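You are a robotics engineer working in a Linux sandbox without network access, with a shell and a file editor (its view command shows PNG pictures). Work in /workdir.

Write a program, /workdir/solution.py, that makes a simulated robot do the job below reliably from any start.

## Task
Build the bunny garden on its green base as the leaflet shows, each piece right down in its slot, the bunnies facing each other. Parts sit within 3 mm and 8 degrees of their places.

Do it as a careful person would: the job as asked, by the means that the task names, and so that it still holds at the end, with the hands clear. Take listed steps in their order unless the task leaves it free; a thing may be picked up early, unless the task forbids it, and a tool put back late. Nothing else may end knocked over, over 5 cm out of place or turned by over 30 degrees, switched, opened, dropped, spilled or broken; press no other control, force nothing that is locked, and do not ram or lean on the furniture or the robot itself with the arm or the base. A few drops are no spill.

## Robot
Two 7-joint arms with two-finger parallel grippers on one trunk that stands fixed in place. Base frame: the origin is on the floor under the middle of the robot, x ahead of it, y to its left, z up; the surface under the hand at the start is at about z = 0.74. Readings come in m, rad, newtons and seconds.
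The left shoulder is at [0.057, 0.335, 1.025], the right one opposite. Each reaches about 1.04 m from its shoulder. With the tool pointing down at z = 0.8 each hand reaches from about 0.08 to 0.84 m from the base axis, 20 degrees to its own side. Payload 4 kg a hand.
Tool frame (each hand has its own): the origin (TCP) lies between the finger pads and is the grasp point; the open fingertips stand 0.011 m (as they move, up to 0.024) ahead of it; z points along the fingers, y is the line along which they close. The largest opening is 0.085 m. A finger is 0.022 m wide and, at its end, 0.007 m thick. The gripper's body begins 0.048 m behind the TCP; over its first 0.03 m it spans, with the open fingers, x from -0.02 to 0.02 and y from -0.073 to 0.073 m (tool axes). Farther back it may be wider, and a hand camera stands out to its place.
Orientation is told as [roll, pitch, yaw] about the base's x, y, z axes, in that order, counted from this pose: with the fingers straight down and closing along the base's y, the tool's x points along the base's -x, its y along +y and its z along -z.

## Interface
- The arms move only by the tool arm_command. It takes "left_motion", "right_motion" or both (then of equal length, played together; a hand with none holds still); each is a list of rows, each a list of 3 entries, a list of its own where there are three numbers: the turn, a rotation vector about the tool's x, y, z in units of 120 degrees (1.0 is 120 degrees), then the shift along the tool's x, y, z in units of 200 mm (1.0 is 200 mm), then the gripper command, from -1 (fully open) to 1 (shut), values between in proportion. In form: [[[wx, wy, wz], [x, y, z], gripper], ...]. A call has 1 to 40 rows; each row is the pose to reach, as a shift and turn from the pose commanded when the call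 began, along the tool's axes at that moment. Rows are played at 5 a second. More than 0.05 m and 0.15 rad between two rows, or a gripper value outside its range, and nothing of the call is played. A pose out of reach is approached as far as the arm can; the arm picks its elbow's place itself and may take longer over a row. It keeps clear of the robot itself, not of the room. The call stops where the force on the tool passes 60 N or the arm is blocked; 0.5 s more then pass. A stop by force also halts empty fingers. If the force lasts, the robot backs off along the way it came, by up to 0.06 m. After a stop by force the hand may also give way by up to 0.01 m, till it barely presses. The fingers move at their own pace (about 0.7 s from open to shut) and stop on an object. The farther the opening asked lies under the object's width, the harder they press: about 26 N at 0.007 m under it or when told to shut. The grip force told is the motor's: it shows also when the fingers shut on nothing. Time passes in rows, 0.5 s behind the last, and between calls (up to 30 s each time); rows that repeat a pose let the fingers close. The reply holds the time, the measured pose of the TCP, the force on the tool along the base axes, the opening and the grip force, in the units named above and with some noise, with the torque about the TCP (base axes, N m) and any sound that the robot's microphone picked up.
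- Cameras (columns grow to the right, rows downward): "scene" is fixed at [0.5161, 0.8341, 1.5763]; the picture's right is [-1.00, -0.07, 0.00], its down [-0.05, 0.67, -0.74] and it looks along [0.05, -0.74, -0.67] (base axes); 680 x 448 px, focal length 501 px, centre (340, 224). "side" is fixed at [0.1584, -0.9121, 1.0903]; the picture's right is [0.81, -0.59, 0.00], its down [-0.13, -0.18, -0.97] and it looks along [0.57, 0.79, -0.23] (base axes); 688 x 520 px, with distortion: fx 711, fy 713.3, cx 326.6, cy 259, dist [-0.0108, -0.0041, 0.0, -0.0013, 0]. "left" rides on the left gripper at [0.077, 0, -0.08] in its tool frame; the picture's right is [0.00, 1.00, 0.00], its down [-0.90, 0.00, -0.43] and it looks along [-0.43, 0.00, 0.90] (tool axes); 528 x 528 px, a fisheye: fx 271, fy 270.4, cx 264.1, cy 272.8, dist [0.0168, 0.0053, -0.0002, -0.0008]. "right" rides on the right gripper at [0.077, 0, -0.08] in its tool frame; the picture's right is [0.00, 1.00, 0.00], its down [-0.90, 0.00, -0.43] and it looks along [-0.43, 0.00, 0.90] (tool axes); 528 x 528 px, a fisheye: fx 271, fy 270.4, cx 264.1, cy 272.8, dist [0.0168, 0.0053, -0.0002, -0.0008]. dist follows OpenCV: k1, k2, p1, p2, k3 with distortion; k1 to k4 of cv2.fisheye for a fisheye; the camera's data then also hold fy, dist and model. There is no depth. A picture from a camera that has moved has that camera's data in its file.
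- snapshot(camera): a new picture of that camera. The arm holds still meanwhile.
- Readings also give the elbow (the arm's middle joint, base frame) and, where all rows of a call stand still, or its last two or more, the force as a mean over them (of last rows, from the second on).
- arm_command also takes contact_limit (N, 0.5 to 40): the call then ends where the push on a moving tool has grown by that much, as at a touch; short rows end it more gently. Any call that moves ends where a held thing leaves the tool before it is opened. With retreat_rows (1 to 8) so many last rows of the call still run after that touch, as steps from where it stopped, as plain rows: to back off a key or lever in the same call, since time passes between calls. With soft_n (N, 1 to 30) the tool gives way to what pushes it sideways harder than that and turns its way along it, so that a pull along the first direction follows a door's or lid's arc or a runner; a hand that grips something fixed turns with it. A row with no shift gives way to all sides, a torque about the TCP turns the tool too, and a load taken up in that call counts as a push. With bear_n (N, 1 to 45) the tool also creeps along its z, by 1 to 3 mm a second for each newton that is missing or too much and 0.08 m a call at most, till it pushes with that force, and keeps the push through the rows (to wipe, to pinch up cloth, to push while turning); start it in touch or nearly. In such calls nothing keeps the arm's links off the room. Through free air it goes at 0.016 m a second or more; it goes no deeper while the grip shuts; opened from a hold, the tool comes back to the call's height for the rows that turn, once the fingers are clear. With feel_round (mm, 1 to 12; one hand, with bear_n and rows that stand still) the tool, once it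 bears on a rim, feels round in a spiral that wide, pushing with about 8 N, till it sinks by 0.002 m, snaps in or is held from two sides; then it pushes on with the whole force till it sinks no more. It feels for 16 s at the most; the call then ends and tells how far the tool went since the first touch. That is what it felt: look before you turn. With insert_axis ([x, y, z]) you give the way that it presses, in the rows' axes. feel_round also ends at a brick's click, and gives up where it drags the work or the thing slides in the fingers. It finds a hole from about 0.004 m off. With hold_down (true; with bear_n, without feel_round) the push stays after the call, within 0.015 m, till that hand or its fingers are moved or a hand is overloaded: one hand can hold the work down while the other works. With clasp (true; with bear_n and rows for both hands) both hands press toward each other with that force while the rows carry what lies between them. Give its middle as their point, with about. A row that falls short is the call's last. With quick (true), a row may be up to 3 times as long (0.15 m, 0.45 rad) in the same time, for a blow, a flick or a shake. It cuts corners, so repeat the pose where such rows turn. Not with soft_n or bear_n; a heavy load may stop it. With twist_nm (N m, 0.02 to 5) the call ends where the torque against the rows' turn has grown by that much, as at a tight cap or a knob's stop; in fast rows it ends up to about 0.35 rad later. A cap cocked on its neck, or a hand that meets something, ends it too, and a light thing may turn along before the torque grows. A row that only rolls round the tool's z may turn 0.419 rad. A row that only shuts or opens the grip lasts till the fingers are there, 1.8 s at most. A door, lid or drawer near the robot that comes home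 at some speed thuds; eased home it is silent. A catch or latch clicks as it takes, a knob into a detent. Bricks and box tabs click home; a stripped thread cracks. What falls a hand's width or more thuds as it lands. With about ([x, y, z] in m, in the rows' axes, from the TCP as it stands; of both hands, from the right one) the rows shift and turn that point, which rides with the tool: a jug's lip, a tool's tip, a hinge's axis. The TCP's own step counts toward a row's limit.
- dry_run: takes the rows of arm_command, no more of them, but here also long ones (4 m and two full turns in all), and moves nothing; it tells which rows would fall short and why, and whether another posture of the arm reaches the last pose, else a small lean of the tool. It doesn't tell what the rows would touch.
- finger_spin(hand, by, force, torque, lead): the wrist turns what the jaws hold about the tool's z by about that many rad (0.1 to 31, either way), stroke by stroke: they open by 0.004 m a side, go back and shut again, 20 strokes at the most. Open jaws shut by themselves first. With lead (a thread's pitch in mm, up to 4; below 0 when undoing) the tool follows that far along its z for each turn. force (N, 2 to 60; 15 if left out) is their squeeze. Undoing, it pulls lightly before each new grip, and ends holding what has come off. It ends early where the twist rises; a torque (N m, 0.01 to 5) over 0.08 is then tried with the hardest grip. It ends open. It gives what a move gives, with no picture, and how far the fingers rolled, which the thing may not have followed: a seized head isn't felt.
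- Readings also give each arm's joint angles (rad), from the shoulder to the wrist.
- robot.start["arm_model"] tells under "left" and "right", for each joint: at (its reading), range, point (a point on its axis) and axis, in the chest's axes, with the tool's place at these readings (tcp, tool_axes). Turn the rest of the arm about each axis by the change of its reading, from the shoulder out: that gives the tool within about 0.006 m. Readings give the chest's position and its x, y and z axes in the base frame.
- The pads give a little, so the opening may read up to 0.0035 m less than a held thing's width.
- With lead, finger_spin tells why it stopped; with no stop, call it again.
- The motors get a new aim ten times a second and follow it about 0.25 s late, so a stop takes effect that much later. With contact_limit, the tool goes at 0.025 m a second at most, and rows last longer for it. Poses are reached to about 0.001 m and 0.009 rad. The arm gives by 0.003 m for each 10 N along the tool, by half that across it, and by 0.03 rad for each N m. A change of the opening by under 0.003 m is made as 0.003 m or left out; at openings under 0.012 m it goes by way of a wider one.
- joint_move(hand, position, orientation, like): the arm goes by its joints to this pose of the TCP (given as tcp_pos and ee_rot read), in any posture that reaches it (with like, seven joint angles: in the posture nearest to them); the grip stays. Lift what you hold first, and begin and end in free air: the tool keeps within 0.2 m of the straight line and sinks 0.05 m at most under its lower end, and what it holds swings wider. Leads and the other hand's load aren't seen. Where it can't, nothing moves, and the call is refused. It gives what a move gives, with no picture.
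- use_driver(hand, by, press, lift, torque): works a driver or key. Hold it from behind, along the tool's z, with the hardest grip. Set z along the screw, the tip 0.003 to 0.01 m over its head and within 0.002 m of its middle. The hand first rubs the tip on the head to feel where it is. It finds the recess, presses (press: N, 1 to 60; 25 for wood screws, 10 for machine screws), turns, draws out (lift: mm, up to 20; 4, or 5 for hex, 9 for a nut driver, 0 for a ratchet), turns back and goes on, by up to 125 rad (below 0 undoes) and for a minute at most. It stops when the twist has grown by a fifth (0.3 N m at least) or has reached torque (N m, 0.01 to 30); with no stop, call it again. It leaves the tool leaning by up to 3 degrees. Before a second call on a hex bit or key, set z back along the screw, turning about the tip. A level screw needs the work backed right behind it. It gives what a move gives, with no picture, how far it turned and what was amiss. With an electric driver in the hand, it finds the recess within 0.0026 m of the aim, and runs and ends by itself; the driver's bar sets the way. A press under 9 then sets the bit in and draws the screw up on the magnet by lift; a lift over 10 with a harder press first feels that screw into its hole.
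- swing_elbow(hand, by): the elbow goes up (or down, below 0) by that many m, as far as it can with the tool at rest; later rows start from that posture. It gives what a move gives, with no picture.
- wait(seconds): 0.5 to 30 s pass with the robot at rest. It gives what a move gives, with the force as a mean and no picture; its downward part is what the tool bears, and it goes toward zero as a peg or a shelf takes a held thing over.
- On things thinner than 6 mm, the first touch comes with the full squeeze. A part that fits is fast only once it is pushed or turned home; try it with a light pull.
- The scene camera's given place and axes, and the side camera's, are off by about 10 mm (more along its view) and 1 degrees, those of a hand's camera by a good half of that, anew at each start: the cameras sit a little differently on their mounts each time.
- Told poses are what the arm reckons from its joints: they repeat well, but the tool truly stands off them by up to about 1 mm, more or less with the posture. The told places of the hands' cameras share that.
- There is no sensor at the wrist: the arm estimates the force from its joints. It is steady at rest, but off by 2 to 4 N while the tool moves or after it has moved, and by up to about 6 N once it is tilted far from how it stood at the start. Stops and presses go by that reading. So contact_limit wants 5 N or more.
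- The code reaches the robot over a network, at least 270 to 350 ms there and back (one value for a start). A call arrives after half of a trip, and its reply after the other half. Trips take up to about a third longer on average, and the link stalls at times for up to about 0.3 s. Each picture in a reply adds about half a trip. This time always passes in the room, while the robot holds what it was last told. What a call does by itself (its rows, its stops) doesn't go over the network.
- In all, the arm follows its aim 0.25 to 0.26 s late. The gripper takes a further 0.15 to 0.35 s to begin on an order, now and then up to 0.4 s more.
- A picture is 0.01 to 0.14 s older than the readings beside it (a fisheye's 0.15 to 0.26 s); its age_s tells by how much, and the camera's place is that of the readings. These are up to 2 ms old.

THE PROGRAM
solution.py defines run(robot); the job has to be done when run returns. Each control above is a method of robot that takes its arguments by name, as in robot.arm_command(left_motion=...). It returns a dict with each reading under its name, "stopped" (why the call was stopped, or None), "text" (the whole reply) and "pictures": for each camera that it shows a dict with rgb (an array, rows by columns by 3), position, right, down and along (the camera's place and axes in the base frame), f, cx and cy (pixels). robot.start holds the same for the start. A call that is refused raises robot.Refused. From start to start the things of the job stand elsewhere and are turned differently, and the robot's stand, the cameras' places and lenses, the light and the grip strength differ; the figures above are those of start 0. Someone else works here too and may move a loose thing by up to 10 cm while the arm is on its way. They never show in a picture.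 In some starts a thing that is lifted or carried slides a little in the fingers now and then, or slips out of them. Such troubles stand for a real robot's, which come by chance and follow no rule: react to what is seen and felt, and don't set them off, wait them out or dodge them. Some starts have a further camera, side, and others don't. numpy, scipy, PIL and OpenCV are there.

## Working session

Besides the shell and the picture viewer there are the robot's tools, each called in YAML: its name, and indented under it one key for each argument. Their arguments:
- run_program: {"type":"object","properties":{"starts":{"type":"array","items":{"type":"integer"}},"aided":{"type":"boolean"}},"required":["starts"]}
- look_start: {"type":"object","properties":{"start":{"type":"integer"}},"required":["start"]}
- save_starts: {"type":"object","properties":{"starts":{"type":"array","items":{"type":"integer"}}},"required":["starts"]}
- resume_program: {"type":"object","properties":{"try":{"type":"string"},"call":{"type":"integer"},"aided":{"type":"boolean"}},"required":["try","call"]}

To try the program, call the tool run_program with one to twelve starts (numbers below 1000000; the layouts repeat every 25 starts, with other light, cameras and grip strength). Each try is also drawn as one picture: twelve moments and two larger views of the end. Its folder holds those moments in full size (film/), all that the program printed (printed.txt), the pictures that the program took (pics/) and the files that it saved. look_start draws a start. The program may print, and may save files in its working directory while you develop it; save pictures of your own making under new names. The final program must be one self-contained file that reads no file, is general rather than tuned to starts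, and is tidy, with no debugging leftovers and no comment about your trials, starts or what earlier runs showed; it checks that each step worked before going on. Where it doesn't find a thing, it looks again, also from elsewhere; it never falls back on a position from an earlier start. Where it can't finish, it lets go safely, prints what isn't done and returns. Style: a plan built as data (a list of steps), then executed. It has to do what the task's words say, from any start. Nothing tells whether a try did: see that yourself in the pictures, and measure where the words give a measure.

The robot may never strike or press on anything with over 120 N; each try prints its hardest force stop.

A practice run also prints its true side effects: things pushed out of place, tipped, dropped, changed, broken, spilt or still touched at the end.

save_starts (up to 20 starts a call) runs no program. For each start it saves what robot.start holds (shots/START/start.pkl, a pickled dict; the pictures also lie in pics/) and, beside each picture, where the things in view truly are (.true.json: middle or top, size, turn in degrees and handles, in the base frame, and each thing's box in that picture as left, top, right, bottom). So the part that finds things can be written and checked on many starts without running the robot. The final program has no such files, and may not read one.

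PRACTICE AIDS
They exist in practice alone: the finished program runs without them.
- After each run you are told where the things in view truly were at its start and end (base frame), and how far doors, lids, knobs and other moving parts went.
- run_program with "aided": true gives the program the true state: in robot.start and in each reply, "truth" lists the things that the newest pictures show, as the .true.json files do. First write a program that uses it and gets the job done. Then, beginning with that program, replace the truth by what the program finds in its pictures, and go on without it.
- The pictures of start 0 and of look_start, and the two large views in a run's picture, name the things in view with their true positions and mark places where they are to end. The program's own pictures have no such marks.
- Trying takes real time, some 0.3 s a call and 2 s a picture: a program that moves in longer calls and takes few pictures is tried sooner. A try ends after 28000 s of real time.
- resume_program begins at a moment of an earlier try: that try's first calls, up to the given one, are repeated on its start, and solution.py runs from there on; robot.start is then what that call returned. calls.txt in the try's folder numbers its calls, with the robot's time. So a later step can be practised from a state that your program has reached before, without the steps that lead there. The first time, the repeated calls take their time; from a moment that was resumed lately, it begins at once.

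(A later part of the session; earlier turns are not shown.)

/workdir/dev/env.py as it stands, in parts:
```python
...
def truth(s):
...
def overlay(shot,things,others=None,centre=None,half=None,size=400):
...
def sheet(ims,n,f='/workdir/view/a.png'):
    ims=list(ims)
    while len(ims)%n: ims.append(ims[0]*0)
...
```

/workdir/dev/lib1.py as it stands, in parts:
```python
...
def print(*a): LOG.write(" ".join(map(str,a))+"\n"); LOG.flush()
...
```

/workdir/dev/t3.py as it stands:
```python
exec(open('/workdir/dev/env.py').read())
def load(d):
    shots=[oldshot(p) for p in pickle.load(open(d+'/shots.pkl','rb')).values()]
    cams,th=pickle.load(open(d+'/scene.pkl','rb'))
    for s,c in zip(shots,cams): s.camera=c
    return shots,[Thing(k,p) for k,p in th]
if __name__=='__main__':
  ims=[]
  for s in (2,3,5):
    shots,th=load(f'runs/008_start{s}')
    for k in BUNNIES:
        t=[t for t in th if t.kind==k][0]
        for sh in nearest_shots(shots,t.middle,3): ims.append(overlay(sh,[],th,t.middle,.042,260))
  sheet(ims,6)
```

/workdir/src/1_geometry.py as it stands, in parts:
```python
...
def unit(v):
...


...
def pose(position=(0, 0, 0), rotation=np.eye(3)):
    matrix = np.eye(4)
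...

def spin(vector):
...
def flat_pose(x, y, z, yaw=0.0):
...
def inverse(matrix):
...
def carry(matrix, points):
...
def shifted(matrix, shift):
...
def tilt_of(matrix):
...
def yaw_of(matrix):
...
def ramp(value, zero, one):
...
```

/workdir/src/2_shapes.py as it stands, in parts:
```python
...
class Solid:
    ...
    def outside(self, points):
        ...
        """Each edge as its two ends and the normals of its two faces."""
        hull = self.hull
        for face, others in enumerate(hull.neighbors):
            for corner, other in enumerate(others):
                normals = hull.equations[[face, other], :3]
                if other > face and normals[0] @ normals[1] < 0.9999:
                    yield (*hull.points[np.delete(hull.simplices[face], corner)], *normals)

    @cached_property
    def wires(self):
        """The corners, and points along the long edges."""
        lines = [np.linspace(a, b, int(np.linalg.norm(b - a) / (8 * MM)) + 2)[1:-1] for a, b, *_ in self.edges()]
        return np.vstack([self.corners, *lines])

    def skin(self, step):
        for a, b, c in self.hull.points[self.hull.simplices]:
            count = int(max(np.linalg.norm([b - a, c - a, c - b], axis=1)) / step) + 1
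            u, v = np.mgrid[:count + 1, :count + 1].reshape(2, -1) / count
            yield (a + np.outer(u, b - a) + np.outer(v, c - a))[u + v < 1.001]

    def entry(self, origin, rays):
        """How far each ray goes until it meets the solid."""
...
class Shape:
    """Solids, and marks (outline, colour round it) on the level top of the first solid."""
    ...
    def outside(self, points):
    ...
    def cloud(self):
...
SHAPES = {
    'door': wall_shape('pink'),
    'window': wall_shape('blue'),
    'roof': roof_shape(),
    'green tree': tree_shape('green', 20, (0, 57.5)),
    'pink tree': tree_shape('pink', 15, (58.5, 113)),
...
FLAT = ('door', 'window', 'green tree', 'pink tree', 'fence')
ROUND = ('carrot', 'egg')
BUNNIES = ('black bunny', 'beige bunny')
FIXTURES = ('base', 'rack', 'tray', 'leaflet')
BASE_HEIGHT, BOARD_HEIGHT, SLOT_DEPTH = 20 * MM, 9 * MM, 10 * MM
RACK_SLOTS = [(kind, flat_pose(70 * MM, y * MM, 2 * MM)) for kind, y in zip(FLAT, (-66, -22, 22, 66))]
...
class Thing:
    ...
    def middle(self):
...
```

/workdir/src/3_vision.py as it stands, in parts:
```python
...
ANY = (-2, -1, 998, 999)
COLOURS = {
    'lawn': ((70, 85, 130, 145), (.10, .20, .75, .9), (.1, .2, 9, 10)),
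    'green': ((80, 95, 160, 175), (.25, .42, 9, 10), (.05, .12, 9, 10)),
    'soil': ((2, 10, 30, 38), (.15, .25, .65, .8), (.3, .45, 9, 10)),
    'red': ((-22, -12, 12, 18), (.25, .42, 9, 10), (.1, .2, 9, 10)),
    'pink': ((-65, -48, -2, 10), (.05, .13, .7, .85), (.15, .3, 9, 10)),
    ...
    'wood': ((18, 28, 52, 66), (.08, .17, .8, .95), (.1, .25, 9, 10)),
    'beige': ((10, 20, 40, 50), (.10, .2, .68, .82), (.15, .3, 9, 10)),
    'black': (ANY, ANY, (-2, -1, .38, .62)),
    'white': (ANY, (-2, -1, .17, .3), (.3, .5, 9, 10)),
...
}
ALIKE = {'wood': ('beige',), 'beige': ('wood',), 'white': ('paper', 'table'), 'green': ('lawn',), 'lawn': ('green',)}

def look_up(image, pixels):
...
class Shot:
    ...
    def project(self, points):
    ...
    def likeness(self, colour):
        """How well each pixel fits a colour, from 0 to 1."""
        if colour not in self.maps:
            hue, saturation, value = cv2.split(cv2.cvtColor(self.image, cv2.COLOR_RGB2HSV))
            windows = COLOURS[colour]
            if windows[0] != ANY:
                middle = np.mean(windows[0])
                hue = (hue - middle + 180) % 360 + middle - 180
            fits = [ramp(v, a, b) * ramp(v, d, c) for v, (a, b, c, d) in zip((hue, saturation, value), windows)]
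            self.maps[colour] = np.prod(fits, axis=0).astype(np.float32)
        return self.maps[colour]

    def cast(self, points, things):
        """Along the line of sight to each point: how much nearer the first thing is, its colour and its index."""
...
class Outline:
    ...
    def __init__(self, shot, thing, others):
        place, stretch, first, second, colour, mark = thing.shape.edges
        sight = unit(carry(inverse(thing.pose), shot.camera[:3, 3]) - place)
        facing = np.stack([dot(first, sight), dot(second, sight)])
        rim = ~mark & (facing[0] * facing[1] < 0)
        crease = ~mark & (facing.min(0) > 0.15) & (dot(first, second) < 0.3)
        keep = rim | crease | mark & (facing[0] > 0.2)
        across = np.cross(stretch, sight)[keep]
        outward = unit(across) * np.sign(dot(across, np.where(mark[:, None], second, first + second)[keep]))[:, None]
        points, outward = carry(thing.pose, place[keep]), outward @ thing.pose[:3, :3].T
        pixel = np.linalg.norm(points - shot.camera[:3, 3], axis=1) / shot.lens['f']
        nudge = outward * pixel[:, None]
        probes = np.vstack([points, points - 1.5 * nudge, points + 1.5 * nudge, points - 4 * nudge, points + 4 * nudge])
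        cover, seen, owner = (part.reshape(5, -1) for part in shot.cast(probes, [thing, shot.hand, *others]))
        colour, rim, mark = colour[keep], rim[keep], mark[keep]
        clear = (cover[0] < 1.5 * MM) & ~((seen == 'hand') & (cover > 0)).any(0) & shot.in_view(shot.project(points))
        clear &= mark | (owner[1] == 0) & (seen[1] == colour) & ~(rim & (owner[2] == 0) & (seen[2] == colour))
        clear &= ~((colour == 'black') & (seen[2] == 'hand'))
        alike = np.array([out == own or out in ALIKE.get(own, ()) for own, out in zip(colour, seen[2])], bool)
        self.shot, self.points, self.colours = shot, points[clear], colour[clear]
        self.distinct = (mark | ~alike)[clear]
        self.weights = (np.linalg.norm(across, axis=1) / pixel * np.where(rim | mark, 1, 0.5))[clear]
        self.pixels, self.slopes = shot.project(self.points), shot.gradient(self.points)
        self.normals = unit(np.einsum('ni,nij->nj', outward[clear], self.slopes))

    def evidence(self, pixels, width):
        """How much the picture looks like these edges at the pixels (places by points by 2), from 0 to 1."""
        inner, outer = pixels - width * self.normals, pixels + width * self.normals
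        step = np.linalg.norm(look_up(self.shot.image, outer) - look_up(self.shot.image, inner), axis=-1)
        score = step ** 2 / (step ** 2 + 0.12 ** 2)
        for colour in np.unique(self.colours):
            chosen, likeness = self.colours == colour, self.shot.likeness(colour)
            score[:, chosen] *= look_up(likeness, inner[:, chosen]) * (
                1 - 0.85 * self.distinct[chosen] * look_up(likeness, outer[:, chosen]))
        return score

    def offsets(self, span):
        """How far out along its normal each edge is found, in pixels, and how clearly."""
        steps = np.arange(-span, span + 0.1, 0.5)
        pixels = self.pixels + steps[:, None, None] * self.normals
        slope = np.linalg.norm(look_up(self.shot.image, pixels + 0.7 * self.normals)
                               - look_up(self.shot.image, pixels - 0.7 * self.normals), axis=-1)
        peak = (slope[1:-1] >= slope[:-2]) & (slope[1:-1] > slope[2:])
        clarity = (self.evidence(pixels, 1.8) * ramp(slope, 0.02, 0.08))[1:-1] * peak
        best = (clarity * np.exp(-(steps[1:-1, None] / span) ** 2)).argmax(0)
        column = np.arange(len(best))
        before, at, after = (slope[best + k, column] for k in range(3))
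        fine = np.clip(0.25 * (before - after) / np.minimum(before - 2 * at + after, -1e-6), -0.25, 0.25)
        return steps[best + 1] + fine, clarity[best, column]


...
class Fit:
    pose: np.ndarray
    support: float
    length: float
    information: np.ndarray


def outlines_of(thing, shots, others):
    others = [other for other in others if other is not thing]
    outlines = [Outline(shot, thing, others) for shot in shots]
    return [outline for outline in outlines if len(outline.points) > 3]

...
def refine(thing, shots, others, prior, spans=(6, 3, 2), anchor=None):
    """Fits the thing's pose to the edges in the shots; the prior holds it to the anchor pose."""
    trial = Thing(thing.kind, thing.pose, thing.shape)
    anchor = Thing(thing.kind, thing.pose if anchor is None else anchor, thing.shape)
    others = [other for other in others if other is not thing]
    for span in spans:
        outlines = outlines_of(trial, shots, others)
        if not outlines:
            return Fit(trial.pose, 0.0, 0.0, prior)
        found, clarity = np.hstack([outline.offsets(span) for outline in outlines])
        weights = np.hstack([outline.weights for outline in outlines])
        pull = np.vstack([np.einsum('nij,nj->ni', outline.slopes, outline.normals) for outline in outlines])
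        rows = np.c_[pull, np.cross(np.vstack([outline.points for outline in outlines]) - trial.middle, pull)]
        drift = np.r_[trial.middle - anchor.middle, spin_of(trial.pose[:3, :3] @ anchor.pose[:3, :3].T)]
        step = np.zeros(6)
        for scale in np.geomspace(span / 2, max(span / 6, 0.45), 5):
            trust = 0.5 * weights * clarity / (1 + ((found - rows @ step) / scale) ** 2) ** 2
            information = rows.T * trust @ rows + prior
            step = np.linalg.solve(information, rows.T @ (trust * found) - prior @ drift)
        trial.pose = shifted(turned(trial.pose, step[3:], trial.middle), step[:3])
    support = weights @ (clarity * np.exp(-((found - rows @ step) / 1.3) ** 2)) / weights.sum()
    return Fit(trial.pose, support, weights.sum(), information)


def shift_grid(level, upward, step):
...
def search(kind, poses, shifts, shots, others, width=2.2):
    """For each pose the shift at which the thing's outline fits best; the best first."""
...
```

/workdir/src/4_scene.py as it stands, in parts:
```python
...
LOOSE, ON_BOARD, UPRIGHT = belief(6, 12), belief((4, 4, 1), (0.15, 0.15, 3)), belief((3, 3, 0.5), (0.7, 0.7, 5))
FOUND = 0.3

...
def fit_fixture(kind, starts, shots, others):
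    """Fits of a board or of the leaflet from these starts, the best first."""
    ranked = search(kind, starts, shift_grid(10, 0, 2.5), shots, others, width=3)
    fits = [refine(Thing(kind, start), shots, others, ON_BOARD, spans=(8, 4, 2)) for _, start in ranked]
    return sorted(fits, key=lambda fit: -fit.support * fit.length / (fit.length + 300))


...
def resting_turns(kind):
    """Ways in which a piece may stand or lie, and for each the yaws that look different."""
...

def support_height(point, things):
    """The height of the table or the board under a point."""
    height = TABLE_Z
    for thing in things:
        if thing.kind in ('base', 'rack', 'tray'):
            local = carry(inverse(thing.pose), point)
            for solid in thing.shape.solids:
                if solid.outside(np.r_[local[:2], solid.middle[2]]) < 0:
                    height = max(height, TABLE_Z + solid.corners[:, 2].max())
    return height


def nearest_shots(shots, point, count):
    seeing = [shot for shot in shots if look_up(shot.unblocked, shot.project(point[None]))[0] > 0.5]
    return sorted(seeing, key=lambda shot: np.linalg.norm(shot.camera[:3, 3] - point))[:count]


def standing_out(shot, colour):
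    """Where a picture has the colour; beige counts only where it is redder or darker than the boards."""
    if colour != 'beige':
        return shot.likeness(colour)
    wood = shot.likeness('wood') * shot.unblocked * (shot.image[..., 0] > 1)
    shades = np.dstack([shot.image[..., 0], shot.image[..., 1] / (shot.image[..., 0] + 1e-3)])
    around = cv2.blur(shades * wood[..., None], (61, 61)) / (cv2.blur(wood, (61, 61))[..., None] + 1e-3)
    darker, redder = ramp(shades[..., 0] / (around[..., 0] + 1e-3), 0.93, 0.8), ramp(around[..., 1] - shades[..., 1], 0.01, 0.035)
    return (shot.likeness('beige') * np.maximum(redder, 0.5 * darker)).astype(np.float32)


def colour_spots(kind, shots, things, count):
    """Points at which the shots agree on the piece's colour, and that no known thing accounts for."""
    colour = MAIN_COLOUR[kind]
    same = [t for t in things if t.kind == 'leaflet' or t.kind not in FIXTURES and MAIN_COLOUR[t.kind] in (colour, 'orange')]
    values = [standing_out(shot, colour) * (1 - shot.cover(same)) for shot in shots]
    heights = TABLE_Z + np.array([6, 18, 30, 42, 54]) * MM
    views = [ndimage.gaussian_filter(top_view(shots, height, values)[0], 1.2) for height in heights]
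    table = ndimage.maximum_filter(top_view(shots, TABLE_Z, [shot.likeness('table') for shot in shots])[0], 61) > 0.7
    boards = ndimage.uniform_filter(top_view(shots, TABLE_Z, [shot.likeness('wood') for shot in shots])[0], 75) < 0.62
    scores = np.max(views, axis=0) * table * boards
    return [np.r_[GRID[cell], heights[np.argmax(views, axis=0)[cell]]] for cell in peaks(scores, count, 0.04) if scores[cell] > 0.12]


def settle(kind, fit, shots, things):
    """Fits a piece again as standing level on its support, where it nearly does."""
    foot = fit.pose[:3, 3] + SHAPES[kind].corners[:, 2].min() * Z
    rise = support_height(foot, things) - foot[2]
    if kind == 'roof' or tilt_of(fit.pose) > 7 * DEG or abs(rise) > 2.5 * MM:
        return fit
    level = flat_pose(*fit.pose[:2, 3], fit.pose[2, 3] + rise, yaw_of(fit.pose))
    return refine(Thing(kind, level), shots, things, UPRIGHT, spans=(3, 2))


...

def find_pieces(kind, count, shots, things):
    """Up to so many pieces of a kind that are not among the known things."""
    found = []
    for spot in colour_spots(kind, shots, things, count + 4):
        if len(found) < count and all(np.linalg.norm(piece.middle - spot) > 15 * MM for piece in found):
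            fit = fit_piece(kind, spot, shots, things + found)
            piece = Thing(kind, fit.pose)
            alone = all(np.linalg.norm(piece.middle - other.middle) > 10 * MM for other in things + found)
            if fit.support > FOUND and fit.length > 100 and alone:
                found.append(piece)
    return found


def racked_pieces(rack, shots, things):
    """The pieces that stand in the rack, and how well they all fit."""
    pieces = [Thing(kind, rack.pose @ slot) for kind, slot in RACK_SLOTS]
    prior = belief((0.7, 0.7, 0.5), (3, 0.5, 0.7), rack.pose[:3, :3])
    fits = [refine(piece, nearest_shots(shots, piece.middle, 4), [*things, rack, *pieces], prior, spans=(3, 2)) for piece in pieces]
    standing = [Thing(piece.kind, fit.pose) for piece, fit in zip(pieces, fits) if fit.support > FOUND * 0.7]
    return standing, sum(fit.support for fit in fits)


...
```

View /workdir/view/a.png

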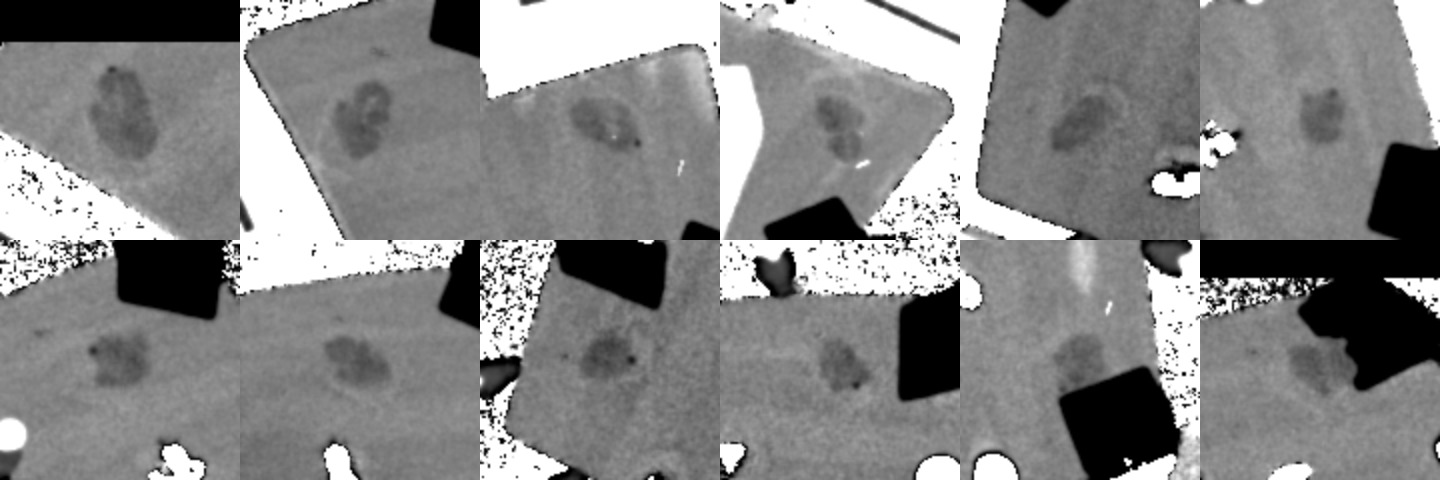

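```bash
cd /workdir && python3 - <<'E'
s=open('src/3_vision.py').read()
s=s.replace("""    'beige': ((10, 20, 40, 50), (.10, .2, .68, .82), (.15, .3, 9, 10)),
""","""    'beige': ((14, 22, 32, 34), (.12, .22, .68, .82), (.15, .3, 9, 10)),
""")
s=s.replace("ALIKE = {'wood': ('beige',), 'beige': ('wood',), 'white'","WOOD_HUE = 35.3\nALIKE = {'wood': ('beige',), 'white'")
s=s.replace("""            windows = COLOURS[colour]
            if windows[0] != ANY:
""","""            windows = COLOURS[colour]
            if colour == 'beige':
                wood = (self.likeness('wood') > 0.9) * ramp(hue, 31, 33) * ramp(hue, 46, 42) * ramp(saturation, 0.5, 0.42)
                hue = hue - cv2.blur(wood * (hue - WOOD_HUE), (91, 91)) / (cv2.blur(wood, (91, 91)) + 0.03)
            if windows[0] != ANY:
""")
s=s.replace("""    @cached_property
    def unblocked""","""    @cached_property
    def image_with_beige(self):
        return np.dstack([self.image, 0.2 * cv2.GaussianBlur(self.likeness('beige'), (0, 0), 0.8)])

    @cached_property
    def unblocked""")
s=s.replace("""        self.distinct = (mark""","""        self.image = shot.image_with_beige if 'beige' in colour else shot.image
        self.distinct = (mark""")
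s=s.replace("look_up(self.shot.image, outer) - look_up(self.shot.image, inner)","look_up(self.image, outer) - look_up(self.image, inner)")
s=s.replace("""np.linalg.norm(look_up(self.shot.image, pixels + 0.7 * self.normals)
                               - look_up(self.shot.image, pixels - 0.7""","""np.linalg.norm(look_up(self.image, pixels + 0.7 * self.normals)
                               - look_up(self.image, pixels - 0.7""")
s=s.replace("""    information: np.ndarray

""","""    information: np.ndarray

    @property
    def merit(self):
        return self.support * self.length / (self.length + 100)

""")
open('src/3_vision.py','w').write(s)
s=open('src/4_scene.py').read()
s=s.replace("key=lambda fit: -fit.support * fit.length / (fit.length + 300))","key=lambda fit: -fit.merit)")
a=s.index('def support_height'); b=s.index('def nearest_shots')
s=s[:a]+'''def support_height(points, things):
    """The height of the table or the board under each point."""
    heights = np.full(len(points), TABLE_Z)
    for thing in things:
        if thing.kind in ('base', 'rack', 'tray'):
            local = carry(inverse(thing.pose), points)
            for solid in thing.shape.solids:
                over = solid.outside(np.c_[local[:, :2], np.full(len(local), solid.middle[2])]) < -MM
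                heights[over] = np.maximum(heights[over], TABLE_Z + solid.corners[:, 2].max())
    return heights


def depth_in_support(kind, place, things):
    """How far a piece at this pose would be sunk into what is under it."""
    points = carry(place, SHAPES[kind].cloud)
    return (support_height(points, things) - points[:, 2]).max()


'''+s[b:]
a=s.index('def standing_out'); b=s.index('def colour_spots')
s=s[:a]+s[b:]
s=s.replace("standing_out(shot, colour) * (1","shot.likeness(colour) * (1")
a=s.index('def settle'); b=s.index('def find_pieces')
s=s[:a]+'''def best_fit(kind, starts, shots, others):
    """The best fit of a piece from these starts; one that stands level on its support is preferred."""
    rated = []
    for start in starts:
        fit = refine(Thing(kind, start), shots, others, LOOSE, spans=(5, 3, 2))
        sunk = depth_in_support(kind, fit.pose, others) - (HOLE_DEPTH if kind in ('carrot', *FLAT) else 0)
        rated.append((fit.merit * (1 - 0.5 * ramp(sunk, 1.5 * MM, 5 * MM)), fit))
        if kind in ROUND + BUNNIES and tilt_of(fit.pose) < 12 * DEG:
            level = flat_pose(*fit.pose[:3, 3], yaw_of(fit.pose))
            rise = depth_in_support(kind, level, others)
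            rise -= HOLE_DEPTH * (kind == 'carrot' and rise > HOLE_DEPTH / 2)
            fit = refine(Thing(kind, shifted(level, rise * Z)), shots, others, UPRIGHT, spans=(4, 3, 2))
            rated.append((fit.merit * 1.1, fit))
    return max(rated, key=lambda entry: entry[0])[1]


def fit_piece(kind, spot, shots, things):
    """The best fit of a piece whose colour was seen at a spot."""
    shots, shape = nearest_shots(shots, spot, 4), SHAPES[kind]
    others = [thing for thing in things if np.linalg.norm(thing.middle - spot) < thing.shape.radius + 0.1]
    heart = shape.cloud[shape.solids[0].outside(shape.cloud) < MM].mean(0) if kind in ROUND + BUNNIES else shape.middle
    starts = [pose(spot - rotation @ heart, rotation) for rotation in resting_turns(kind)]
    starts = [shifted(start, depth_in_support(kind, start, others) * Z) for start in starts]
    shifts = shift_grid(9 if kind in ROUND + BUNNIES else 21, 6, 3) - (0, 0, 3 * MM)
    return best_fit(kind, [start for _, start in search(kind, starts, shifts, shots[:3], others)[:6]], shots, others)


'''+s[b:]
open('src/4_scene.py','w').write(s)
s=open('src/2_shapes.py').read()
s=s.replace("BASE_HEIGHT, BOARD_HEIGHT, SLOT_DEPTH = 20 * MM, 9 * MM, 10 * MM","BASE_HEIGHT, SLOT_DEPTH, HOLE_DEPTH = 20 * MM, 10 * MM, 7 * MM")
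open('src/2_shapes.py','w').write(s)
E
time python3 dev/t2.py runs/008_start2 runs/008_start5 runs/008_start3 | grep -v "leaflet\|rack \|tray"; sed -i 's/overlay(sh,\[\],th/overlay(sh,[t],th/' dev/t3.py; python3 dev/t3.py
```

```text
2
  right (array([3. , 0.3, 6.9]), array([ 3.6, -6.8, -1.1])) 3s
  left (array([ 3.2, -1.4, 10.3]), array([-5.1, -2.6, -0.7])) 6s
  base        [ 0.9 -1.3 -0.2] dyaw 0.1 tilt 0/0 sup 0.76 len 25068 10s
  racked 8 [0.6 0.6 1.3 1.3 0.4 0.9 0.5 0.7] 10s
  roof        [-1.  -1.7  0.3] dyaw -0.5 tilt 6/6 sup 0.79 len 1491 13s
  carrot      [-0.6 -0.6  0.3] dyaw 0.0 tilt 0/0 sup 0.76 len 400 14s
  carrot      [-0.8 -1.2 -0.6] dyaw 0.0 tilt 0/0 sup 0.68 len 301 15s
  carrot      [-1.2 -1.1  0.3] dyaw 0.0 tilt 0/0 sup 0.71 len 326 15s
  carrot      [-0.6 -1.3  0.3] dyaw 0.0 tilt 0/0 sup 0.72 len 302 15s
  egg         [ 0.526 -0.351  0.749] yaw -0 tilt 0 sup 0.64 len 414 15s
  black bunny [-0.1 -0.4 -0.9] dyaw 0.0 tilt 66/64 sup 0.34 len 944 19s
  beige bunny [ -1.1 234.6  10.6] dyaw 133.6 tilt 0/0 sup 0.38 len 1049 22s
5
  right (array([-0.1, -1.2, -1.5]), array([-11.1,   7. ,   3.2])) 3s
  left (array([-5.2,  3.5, 10.2]), array([ 2.3, -6. , 14.5])) 6s
  base        [-0.5  0.2 -0.2] dyaw 0.4 tilt 0/0 sup 0.71 len 26024 10s
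  racked 8 [1.4 0.9 1.5 1.3 2.  1.3 1.9 1.6] 10s
  roof        [-1.2  0.4  0. ] dyaw -0.6 tilt 0/0 sup 0.74 len 1497 13s
  carrot      [ 0.5 -0.1  0.3] dyaw 0.0 tilt 0/0 sup 0.75 len 295 15s
  carrot      [ 2.  -1.4 -3.3] dyaw 0.0 tilt 2/0 sup 0.69 len 395 15s
  carrot      [-0.1  0.4  0.3] dyaw 0.0 tilt 0/0 sup 0.65 len 367 15s
  carrot      [0.3 0.9 0.2] dyaw 0.0 tilt 0/0 sup 0.56 len 349 15s
  egg         [ 0.65  -0.307  0.749] yaw 4 tilt 0 sup 0.75 len 389 15s
  black bunny [ 1.   1.1 -0.2] dyaw 5.3 tilt 0/0 sup 0.47 len 877 19s
  MISSING beige bunny
3
  right (array([-1. ,  7.2, -3. ]), array([ 7.7, 13. ,  4.8])) 3s
  left (array([ 5.2, -1.5,  0.3]), array([ 4.3,  3.5, -2.7])) 6s
  base        [ 0.7 -0.   0. ] dyaw 0.3 tilt 0/0 sup 0.67 len 24270 9s
  racked 8 [0.5 0.5 0.3 0.1 1.2 1.  0.9 0.9] 9s
  roof        [ 0.5 -0.2  0.2] dyaw 0.4 tilt 6/6 sup 0.73 len 1173 13s
  carrot      [ 0.  -0.6 -0.2] dyaw 0.0 tilt 92/90 sup 0.70 len 336 14s
  carrot      [0.3 0.  0.2] dyaw 0.0 tilt 0/0 sup 0.69 len 379 14s
  carrot      [ 0.1 -0.3  0.3] dyaw 0.0 tilt 0/0 sup 0.70 len 371 14s
  carrot      [0.8 0.7 0.4] dyaw 0.0 tilt 0/0 sup 0.59 len 335 14s
  egg         [ 0.607 -0.394  0.752] yaw -31 tilt 89 sup 0.44 len 432 15s
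  black bunny [ 0.7 -0.5 -0.2] dyaw 1.8 tilt 0/0 sup 0.56 len 765 17s
  beige bunny [-59.7 287.   10.5] dyaw 32.1 tilt 0/0 sup 0.37 len 1009 19s
real	1m9.402s
user	1m11.172s
sys	0m1.237s
Traceback (most recent call last):
  File "/workdir/dev/t3.py", line 12, in <module>
    t=[t for t in th if t.kind==k][0]
      ~~~~~~~~~~~~~~~~~~~~~~~~~~~~^^^
IndexError: list index out of range
```

View /workdir/view/a.png

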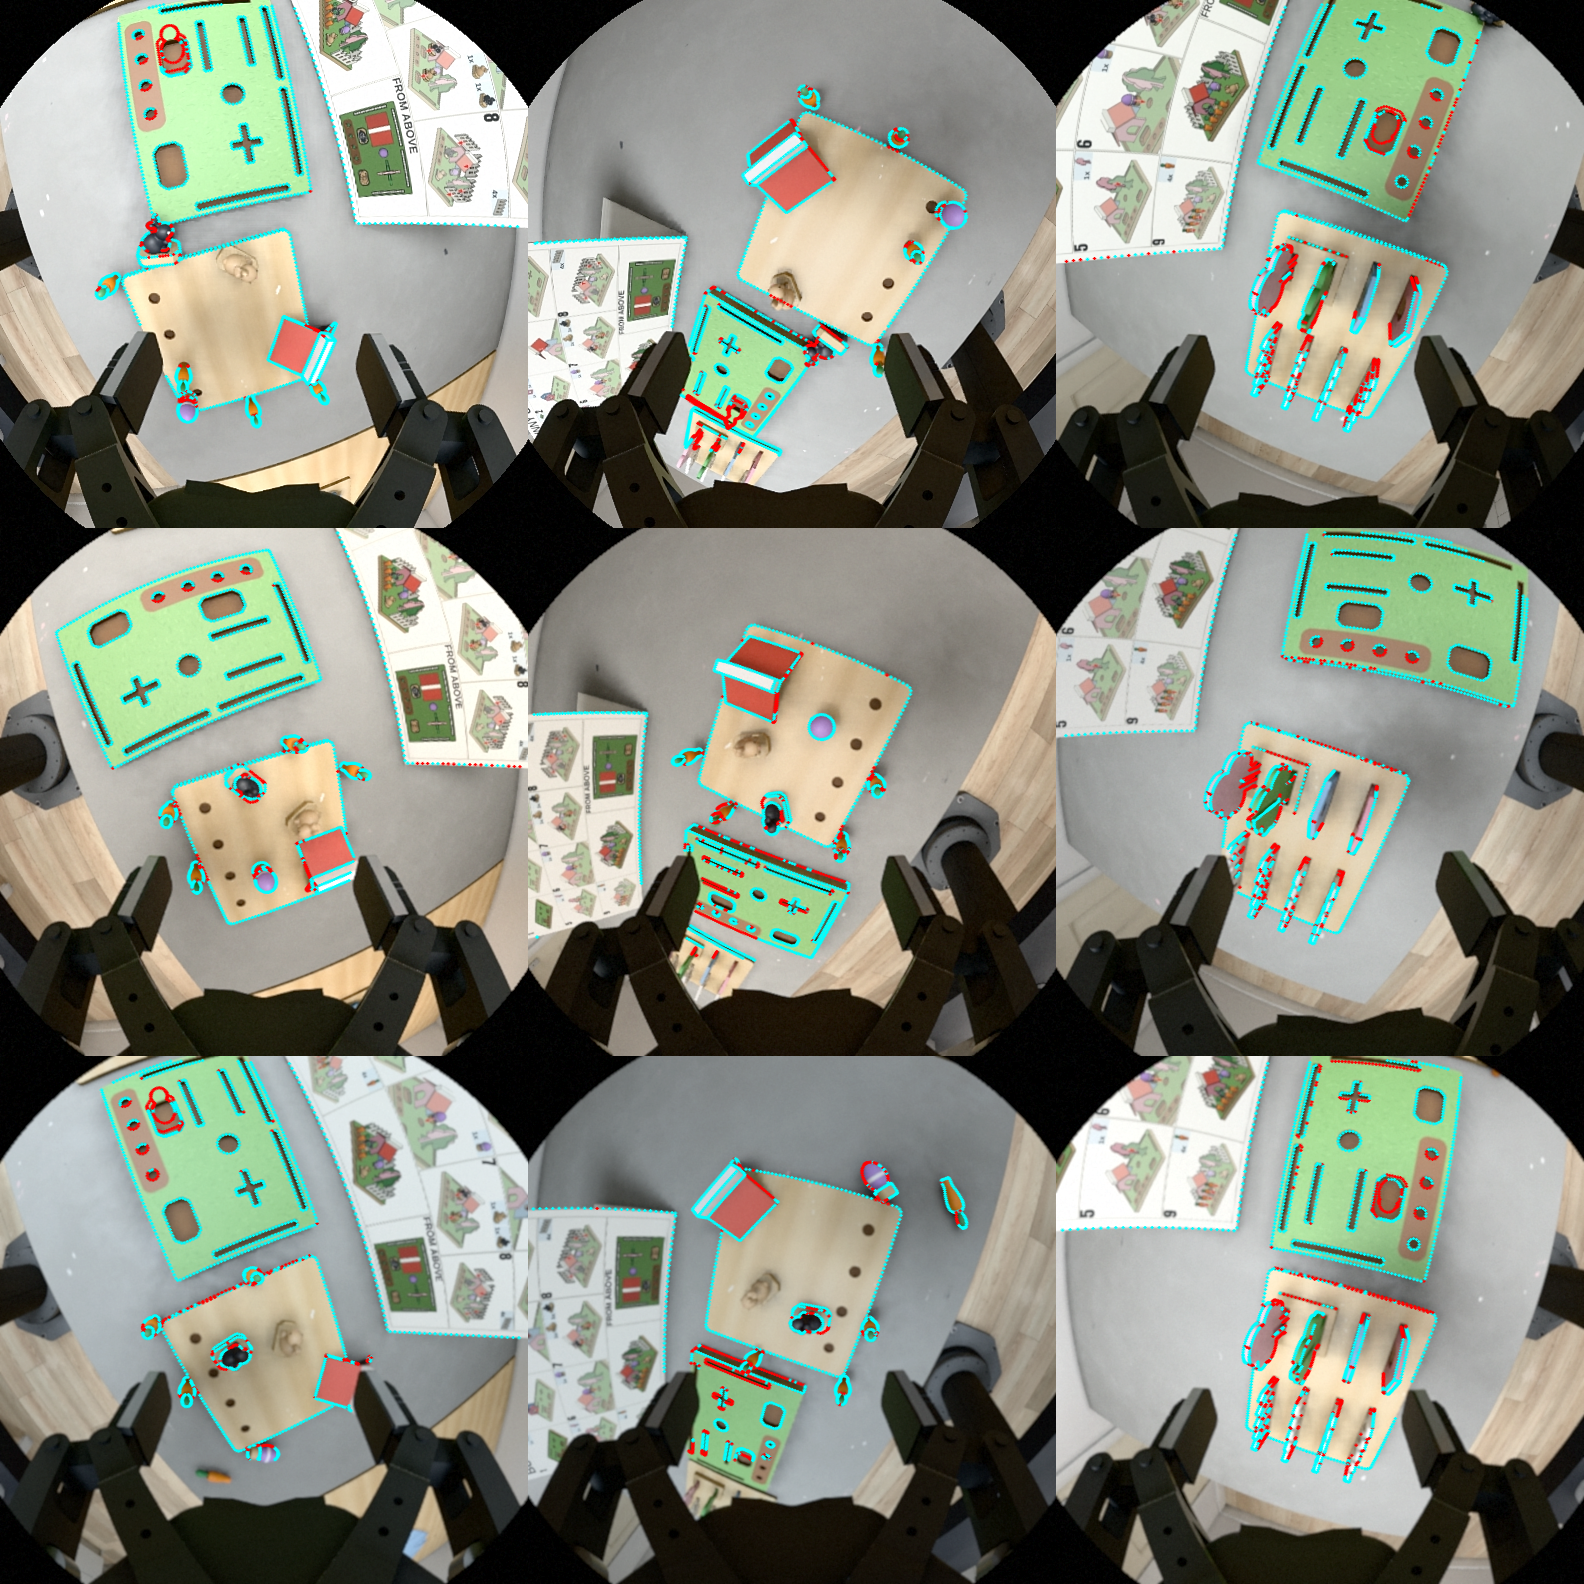

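```bash
cd /workdir && python3 - <<'E'
s=open('src/3_vision.py').read()
s=s.replace("((14, 22, 32, 34), (.12, .22, .68, .82), (.15, .3, 9, 10))","((23, 27, 32, 34), (.12, .22, .68, .82), (.5, .8, 9, 10))")
s=s.replace("* np.where(rim | mark, 1, 0.5))[clear]","* np.where(rim & ~alike | mark, 1, 0.5))[clear]")
s=s.replace("""    support = weights @ (clarity * np.exp(-((found - rows @ step) / 1.3) ** 2)) / weights.sum()
    return""","""    agreement = clarity * np.exp(-((found - rows @ step) / 1.3) ** 2)
    main = np.hstack([outline.colours for outline in outlines]) == thing.shape.solids[0].colour
    support = min(weights @ agreement / weights.sum(), 1.3 * (weights * main) @ agreement / (weights @ main + 1e-6))
    return""")
open('src/3_vision.py','w').write(s)
s=open('src/4_scene.py').read()
a=s.index('def find_pieces'); b=s.index('def racked_pieces')
s=s[:a]+'''def find_pieces(kind, count, shots, things):
    """Up to so many pieces of a kind that are not among the known things."""
    fits = []
    for spot in colour_spots(kind, shots, things, count + 4):
        if sum(fit.support > SURE for fit in fits) < count:
            fit = fit_piece(kind, spot, shots, things)
            middles = [thing.middle for thing in things if thing.kind not in FIXTURES]
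            middles += [Thing(kind, other.pose).middle for other in fits if other.support > FOUND]
            if fit.length > 100 and all(np.linalg.norm(Thing(kind, fit.pose).middle - m) > 12 * MM for m in middles):
                fits.append(fit)
    return [Thing(kind, fit.pose) for fit in sorted(fits, key=lambda fit: -fit.merit)[:count] if fit.support > FOUND]


'''+s[b:]
s=s.replace("FOUND = 0.3","FOUND, SURE = 0.3, 0.5")
open('src/4_scene.py','w').write(s)
E
cat > dev/t5.py <<'E'
exec(open('/workdir/dev/t3.py').read().split("if __name__")[0])
ims=[]
for s in (2,3,5):
    shots,th=load(f'runs/008_start{s}'); th=[t for t in th if t.kind not in BUNNIES]
    for k in BUNNIES:
        t0=time.time(); u=[t for t in truth(s) if t.kind==k][0]
        print(s,k,[np.round((p-u.middle)/MM).tolist() for p in colour_spots(k,shots,th,4)])
        for t in find_pieces(k,1,shots,th):
            f=refine(t,nearest_shots(shots,t.middle,4),th,LOOSE,(2,))
            print('   ',np.round((t.middle-u.middle)/MM,1),'dyaw %.1f'%(((yaw_of(t.pose)-yaw_of(u.pose))/DEG+180)%360-180),'sup %.2f'%f.support,'%.0fs'%(time.time()-t0))
            for sh in nearest_shots(shots,t.middle,3): ims.append(overlay(sh,[t],th+[t],t.middle,.042,260))
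sheet(ims,6)
E
python3 dev/t5.py
```

```text
2 black bunny [[-201.0, 97.0, 31.0], [-201.0, 181.0, 31.0], [7.0, 1.0, -5.0], [-201.0, 133.0, 31.0]]
2 beige bunny [[-245.0, 788.0, 19.0], [-237.0, 624.0, -29.0], [-269.0, 560.0, -5.0], [-5.0, 0.0, -5.0]]
    [-0.3 -1.3 -0.2] dyaw -1.1 sup 0.49 7s
3 black bunny [[2.0, 2.0, -5.0], [-254.0, 278.0, 19.0], [-254.0, 286.0, 19.0], [-254.0, 282.0, 19.0]]
    [ 0.8 -0.4 -0.3] dyaw 2.1 sup 0.57 2s
3 beige bunny [[-2.0, -5.0, -5.0], [-10.0, 899.0, -5.0], [-290.0, 827.0, -29.0], [-222.0, -249.0, 7.0]]
    [-0.4  0.7  2.4] dyaw -0.6 sup 0.46 7s
5 black bunny [[-284.0, 148.0, 19.0], [-264.0, 228.0, 19.0], [-276.0, 112.0, 19.0], [4.0, -4.0, -5.0]]
    [ 1.   1.2 -0.2] dyaw 4.9 sup 0.50 7s
5 beige bunny [[-5.0, -3.0, 7.0], [-341.0, 557.0, 19.0], [-313.0, 637.0, 7.0], [-261.0, 761.0, -17.0]]
    [ 0.   0.4 -0.4] dyaw 1.1 sup 0.49 7s
```

View /workdir/view/a.png

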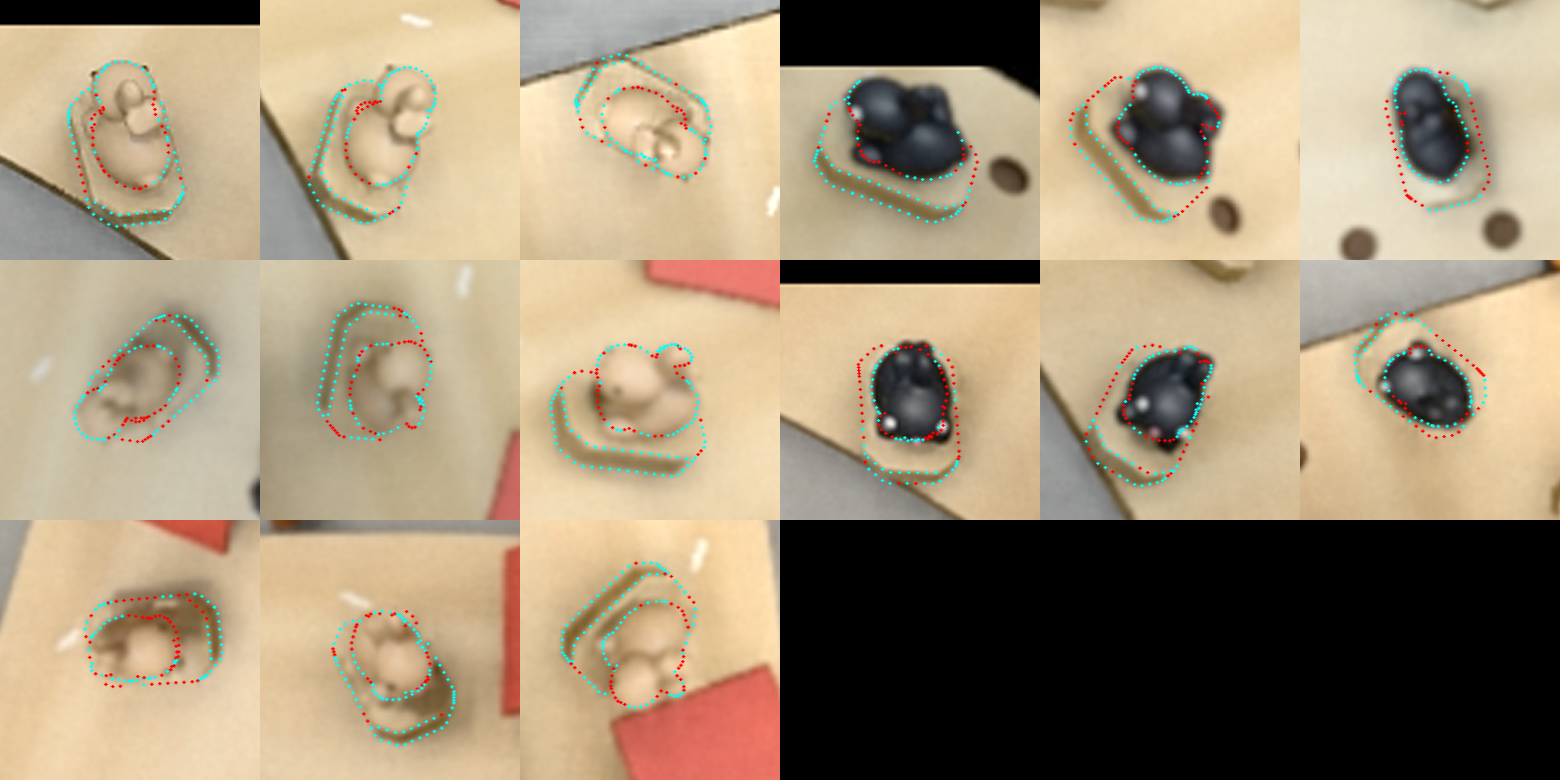

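```bash
cd /workdir && cat > dev/t6.py <<'E'
exec(open('/workdir/dev/t3.py').read().split("if __name__")[0])
data=[];poses=[]
for n,s in enumerate((2,3,5)):
    shots,th=load(f'runs/008_start{s}'); t=[t for t in th if t.kind=='black bunny'][0]; poses.append(t.pose)
    for sh in nearest_shots(shots,t.middle,7):
        c=sh.project(t.middle).round().astype(int); r=int(.034/np.linalg.norm(t.middle-sh.camera[:3,3])*271)
        u,v=np.meshgrid(np.arange(c[0]-r,c[0]+r+1),np.arange(c[1]-r,c[1]+r+1))
        if u.min()<0 or v.min()<0 or u.max()>527 or v.max()>527: continue
        L=sh.lens; K=np.array([[L['f'],0,L['cx']],[0,L['fy'],L['cy']],[0,0,1]])
        xy=cv2.fisheye.undistortPoints(np.stack([u,v],-1).reshape(-1,1,2).astype(float),K,np.array(L['dist']))[:,0]
        rays=unit(np.c_[xy,np.ones(len(xy))])@sh.camera[:3,:3].T
        val=sh.image[v,u].max(-1); m=ramp(val,.85,.45); sat=np.ptp(sh.image[v,u],axis=-1)
        m=np.maximum(m*(sat<.17),0); m=cv2.morphologyEx(m.astype(np.float32),cv2.MORPH_CLOSE,np.ones((5,5),np.uint8)).ravel()
        ok=(sh.unblocked[v,u].ravel()>.5)
        cov,seen,own=sh.cast(sh.camera[:3,3]+rays*np.linalg.norm(t.middle-sh.camera[:3,3]),[x for x in th if x is not t]+[Thing('p',t.pose,Shape(t.shape.solids[-1:]))])
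        ok&=cov<-.002
        data.append((n,sh.camera[:3,3],rays,m,ok,u.shape,np.linalg.norm(t.middle-sh.camera[:3,3])/271))
# c(3) r(3) pitch, mirrored
P0=np.array([[2.5,0,20.5,14,10.8,11,0],[-9.5,0,33.5,9,8,8,0],[-2.5,-2,45,3,2.5,6.5,20],[1.5,2,42,5,2.8,3.2,0],[-8,6.5,15.5,6,3.5,3.5,0],[15,0,23,3,3,3,0]],float)
def unpack(x):
    P=x[:42].reshape(6,7).copy(); P[[0,1,5],1]=0; f=P[4].copy(); f[1]*=-1; return np.vstack([P,f])
def render(x,i):
    n,o,rays,m,ok,shp,px=data[i]; T=poses[n]@pose(x[42+6*n:45+6*n]*MM,spin(x[45+6*n:48+6*n]*DEG)); o=carry(inverse(T),o+np.cross(rays.mean(0),Z)*x[60+2*i]*MM+np.cross(rays.mean(0),unit(np.cross(rays.mean(0),Z)))*x[61+2*i]*MM); d=rays@T[:3,:3]; best=np.full(len(d),9.)
    for p in unpack(x):
        R=spin(Y*p[6]*DEG); a=((o/MM-p[:3])@R)/p[3:6]; b=unit((d@R)/p[3:6]); q=a-b*(b@a)[:,None]; nq=np.linalg.norm(q,axis=1)
        best=np.minimum(best,(nq-1)/np.linalg.norm(q/nq[:,None]/p[3:6],axis=1))
    return 1/(1+np.exp(np.clip(best*MM/px/.6,-30,30)))
x0=np.r_[P0.ravel(),np.zeros(18+2*len(data))]
sig=np.r_[np.tile([2,2,2,1.5,1.5,1.5,20],6),np.tile([.4,.4,.2,.7,.7,1.5],3),np.full(2*len(data),.6)]
f=lambda x:np.concatenate([((render(x,i)-data[i][3])*data[i][4]) for i in range(len(data))]+[(x-x0)/sig])
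r=least_squares(f,x0,loss='soft_l1',f_scale=.5,max_nfev=15); print(len(data),(f(x0)**2).sum(),(r.fun**2).sum()); print(unpack(r.x).round(1)); print(r.x[42:60].reshape(3,6).round(1))
sheet([cv2.resize((np.dstack([data[i][3],render(r.x,i),~data[i][4]*.6]).reshape(*data[i][5],3)*255).astype(np.uint8),(170,170)) for i in range(len(data))],7)
E
time python3 dev/t6.py
```

```text
19 6029.6966934481425 12348.87210505472
[[  0.1   0.   21.3  14.6  10.8  16.4 -32.4]
 [ -7.7   0.   29.9  12.    7.9  12.1   1.3]
 [  3.3  -2.2  44.5   7.2   0.1   4.6  34.7]
 [  3.2  -0.5  39.4  10.2   5.1   5.   44.3]
 [ -7.1   6.7  15.5   5.9   4.1   4.9  -5.3]
 [ 14.3   0.   23.1   3.6  -0.5   8.5  -6.5]
 [ -7.1  -6.7  15.5   5.9   4.1   4.9  -5.3]]
[[-0.3 19.6 11.2 14.8 -0.4 -1.7]
 [ 0.   0.  -0.1 -0.4  0.3  3.3]
 [ 0.3 -0.3 -0.  -0.5  0.5 -0.4]]
real	1m3.998s
user	1m2.741s
sys	0m1.236s
```

View /workdir/view/a.png

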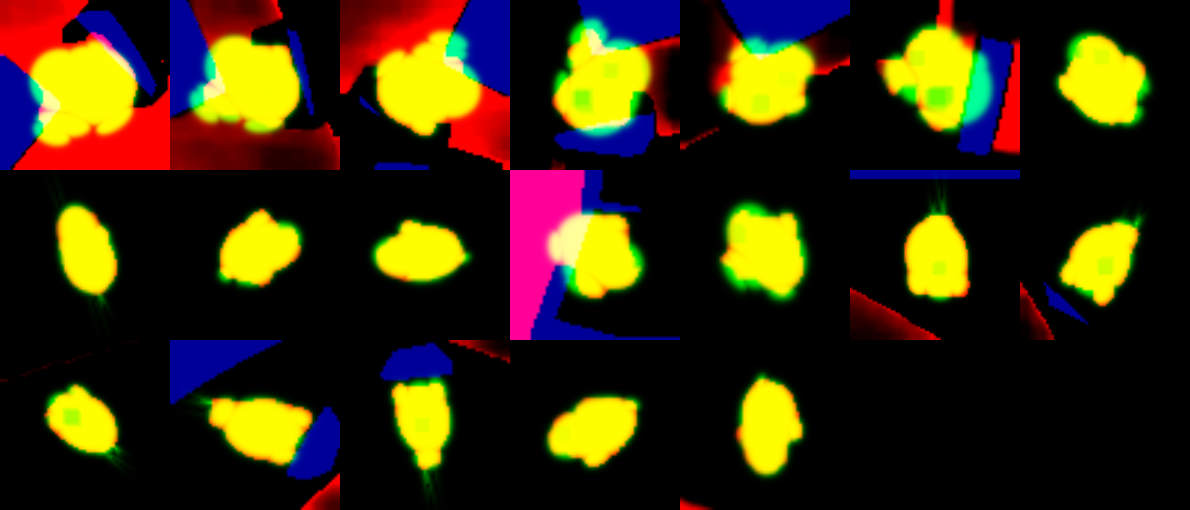

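```bash
cd /workdir && sed -i "s/m=ramp(val,.85,.45)/m=ramp(val,.85,.45) if s!=2 else ramp(val,.47,.3)/; s/max_nfev=15/max_nfev=12/; s/loss='soft_l1',f_scale=.5,//" dev/t6.py && time python3 dev/t6.py
```

```text
19 3391.0966187358663 2904.67017634517
[[ 0.4  0.  20.8 16.5 10.9 14.2 38.5]
 [-8.9  0.  31.4  9.9  8.   9.7  0.4]
 [-2.1 -1.5 44.3  2.8  3.2  5.4 37.5]
 [ 2.2 -0.4 41.   6.3  5.3  4.3 12.5]
 [-6.9  6.7 15.2  6.1  4.1  4.6  2.7]
 [14.9  0.  22.2  2.3  2.9  4.7 -9.2]
 [-6.9 -6.7 15.2  6.1  4.1  4.6  2.7]]
[[ 0.   0.4  0.   1.3 -0.2  0.4]
 [-0.1  0.  -0.  -0.5  0.2  2.7]
 [ 0.2 -0.3 -0.  -0.3  0.1  0.1]]
real	0m57.143s
user	0m55.901s
sys	0m1.208s
```

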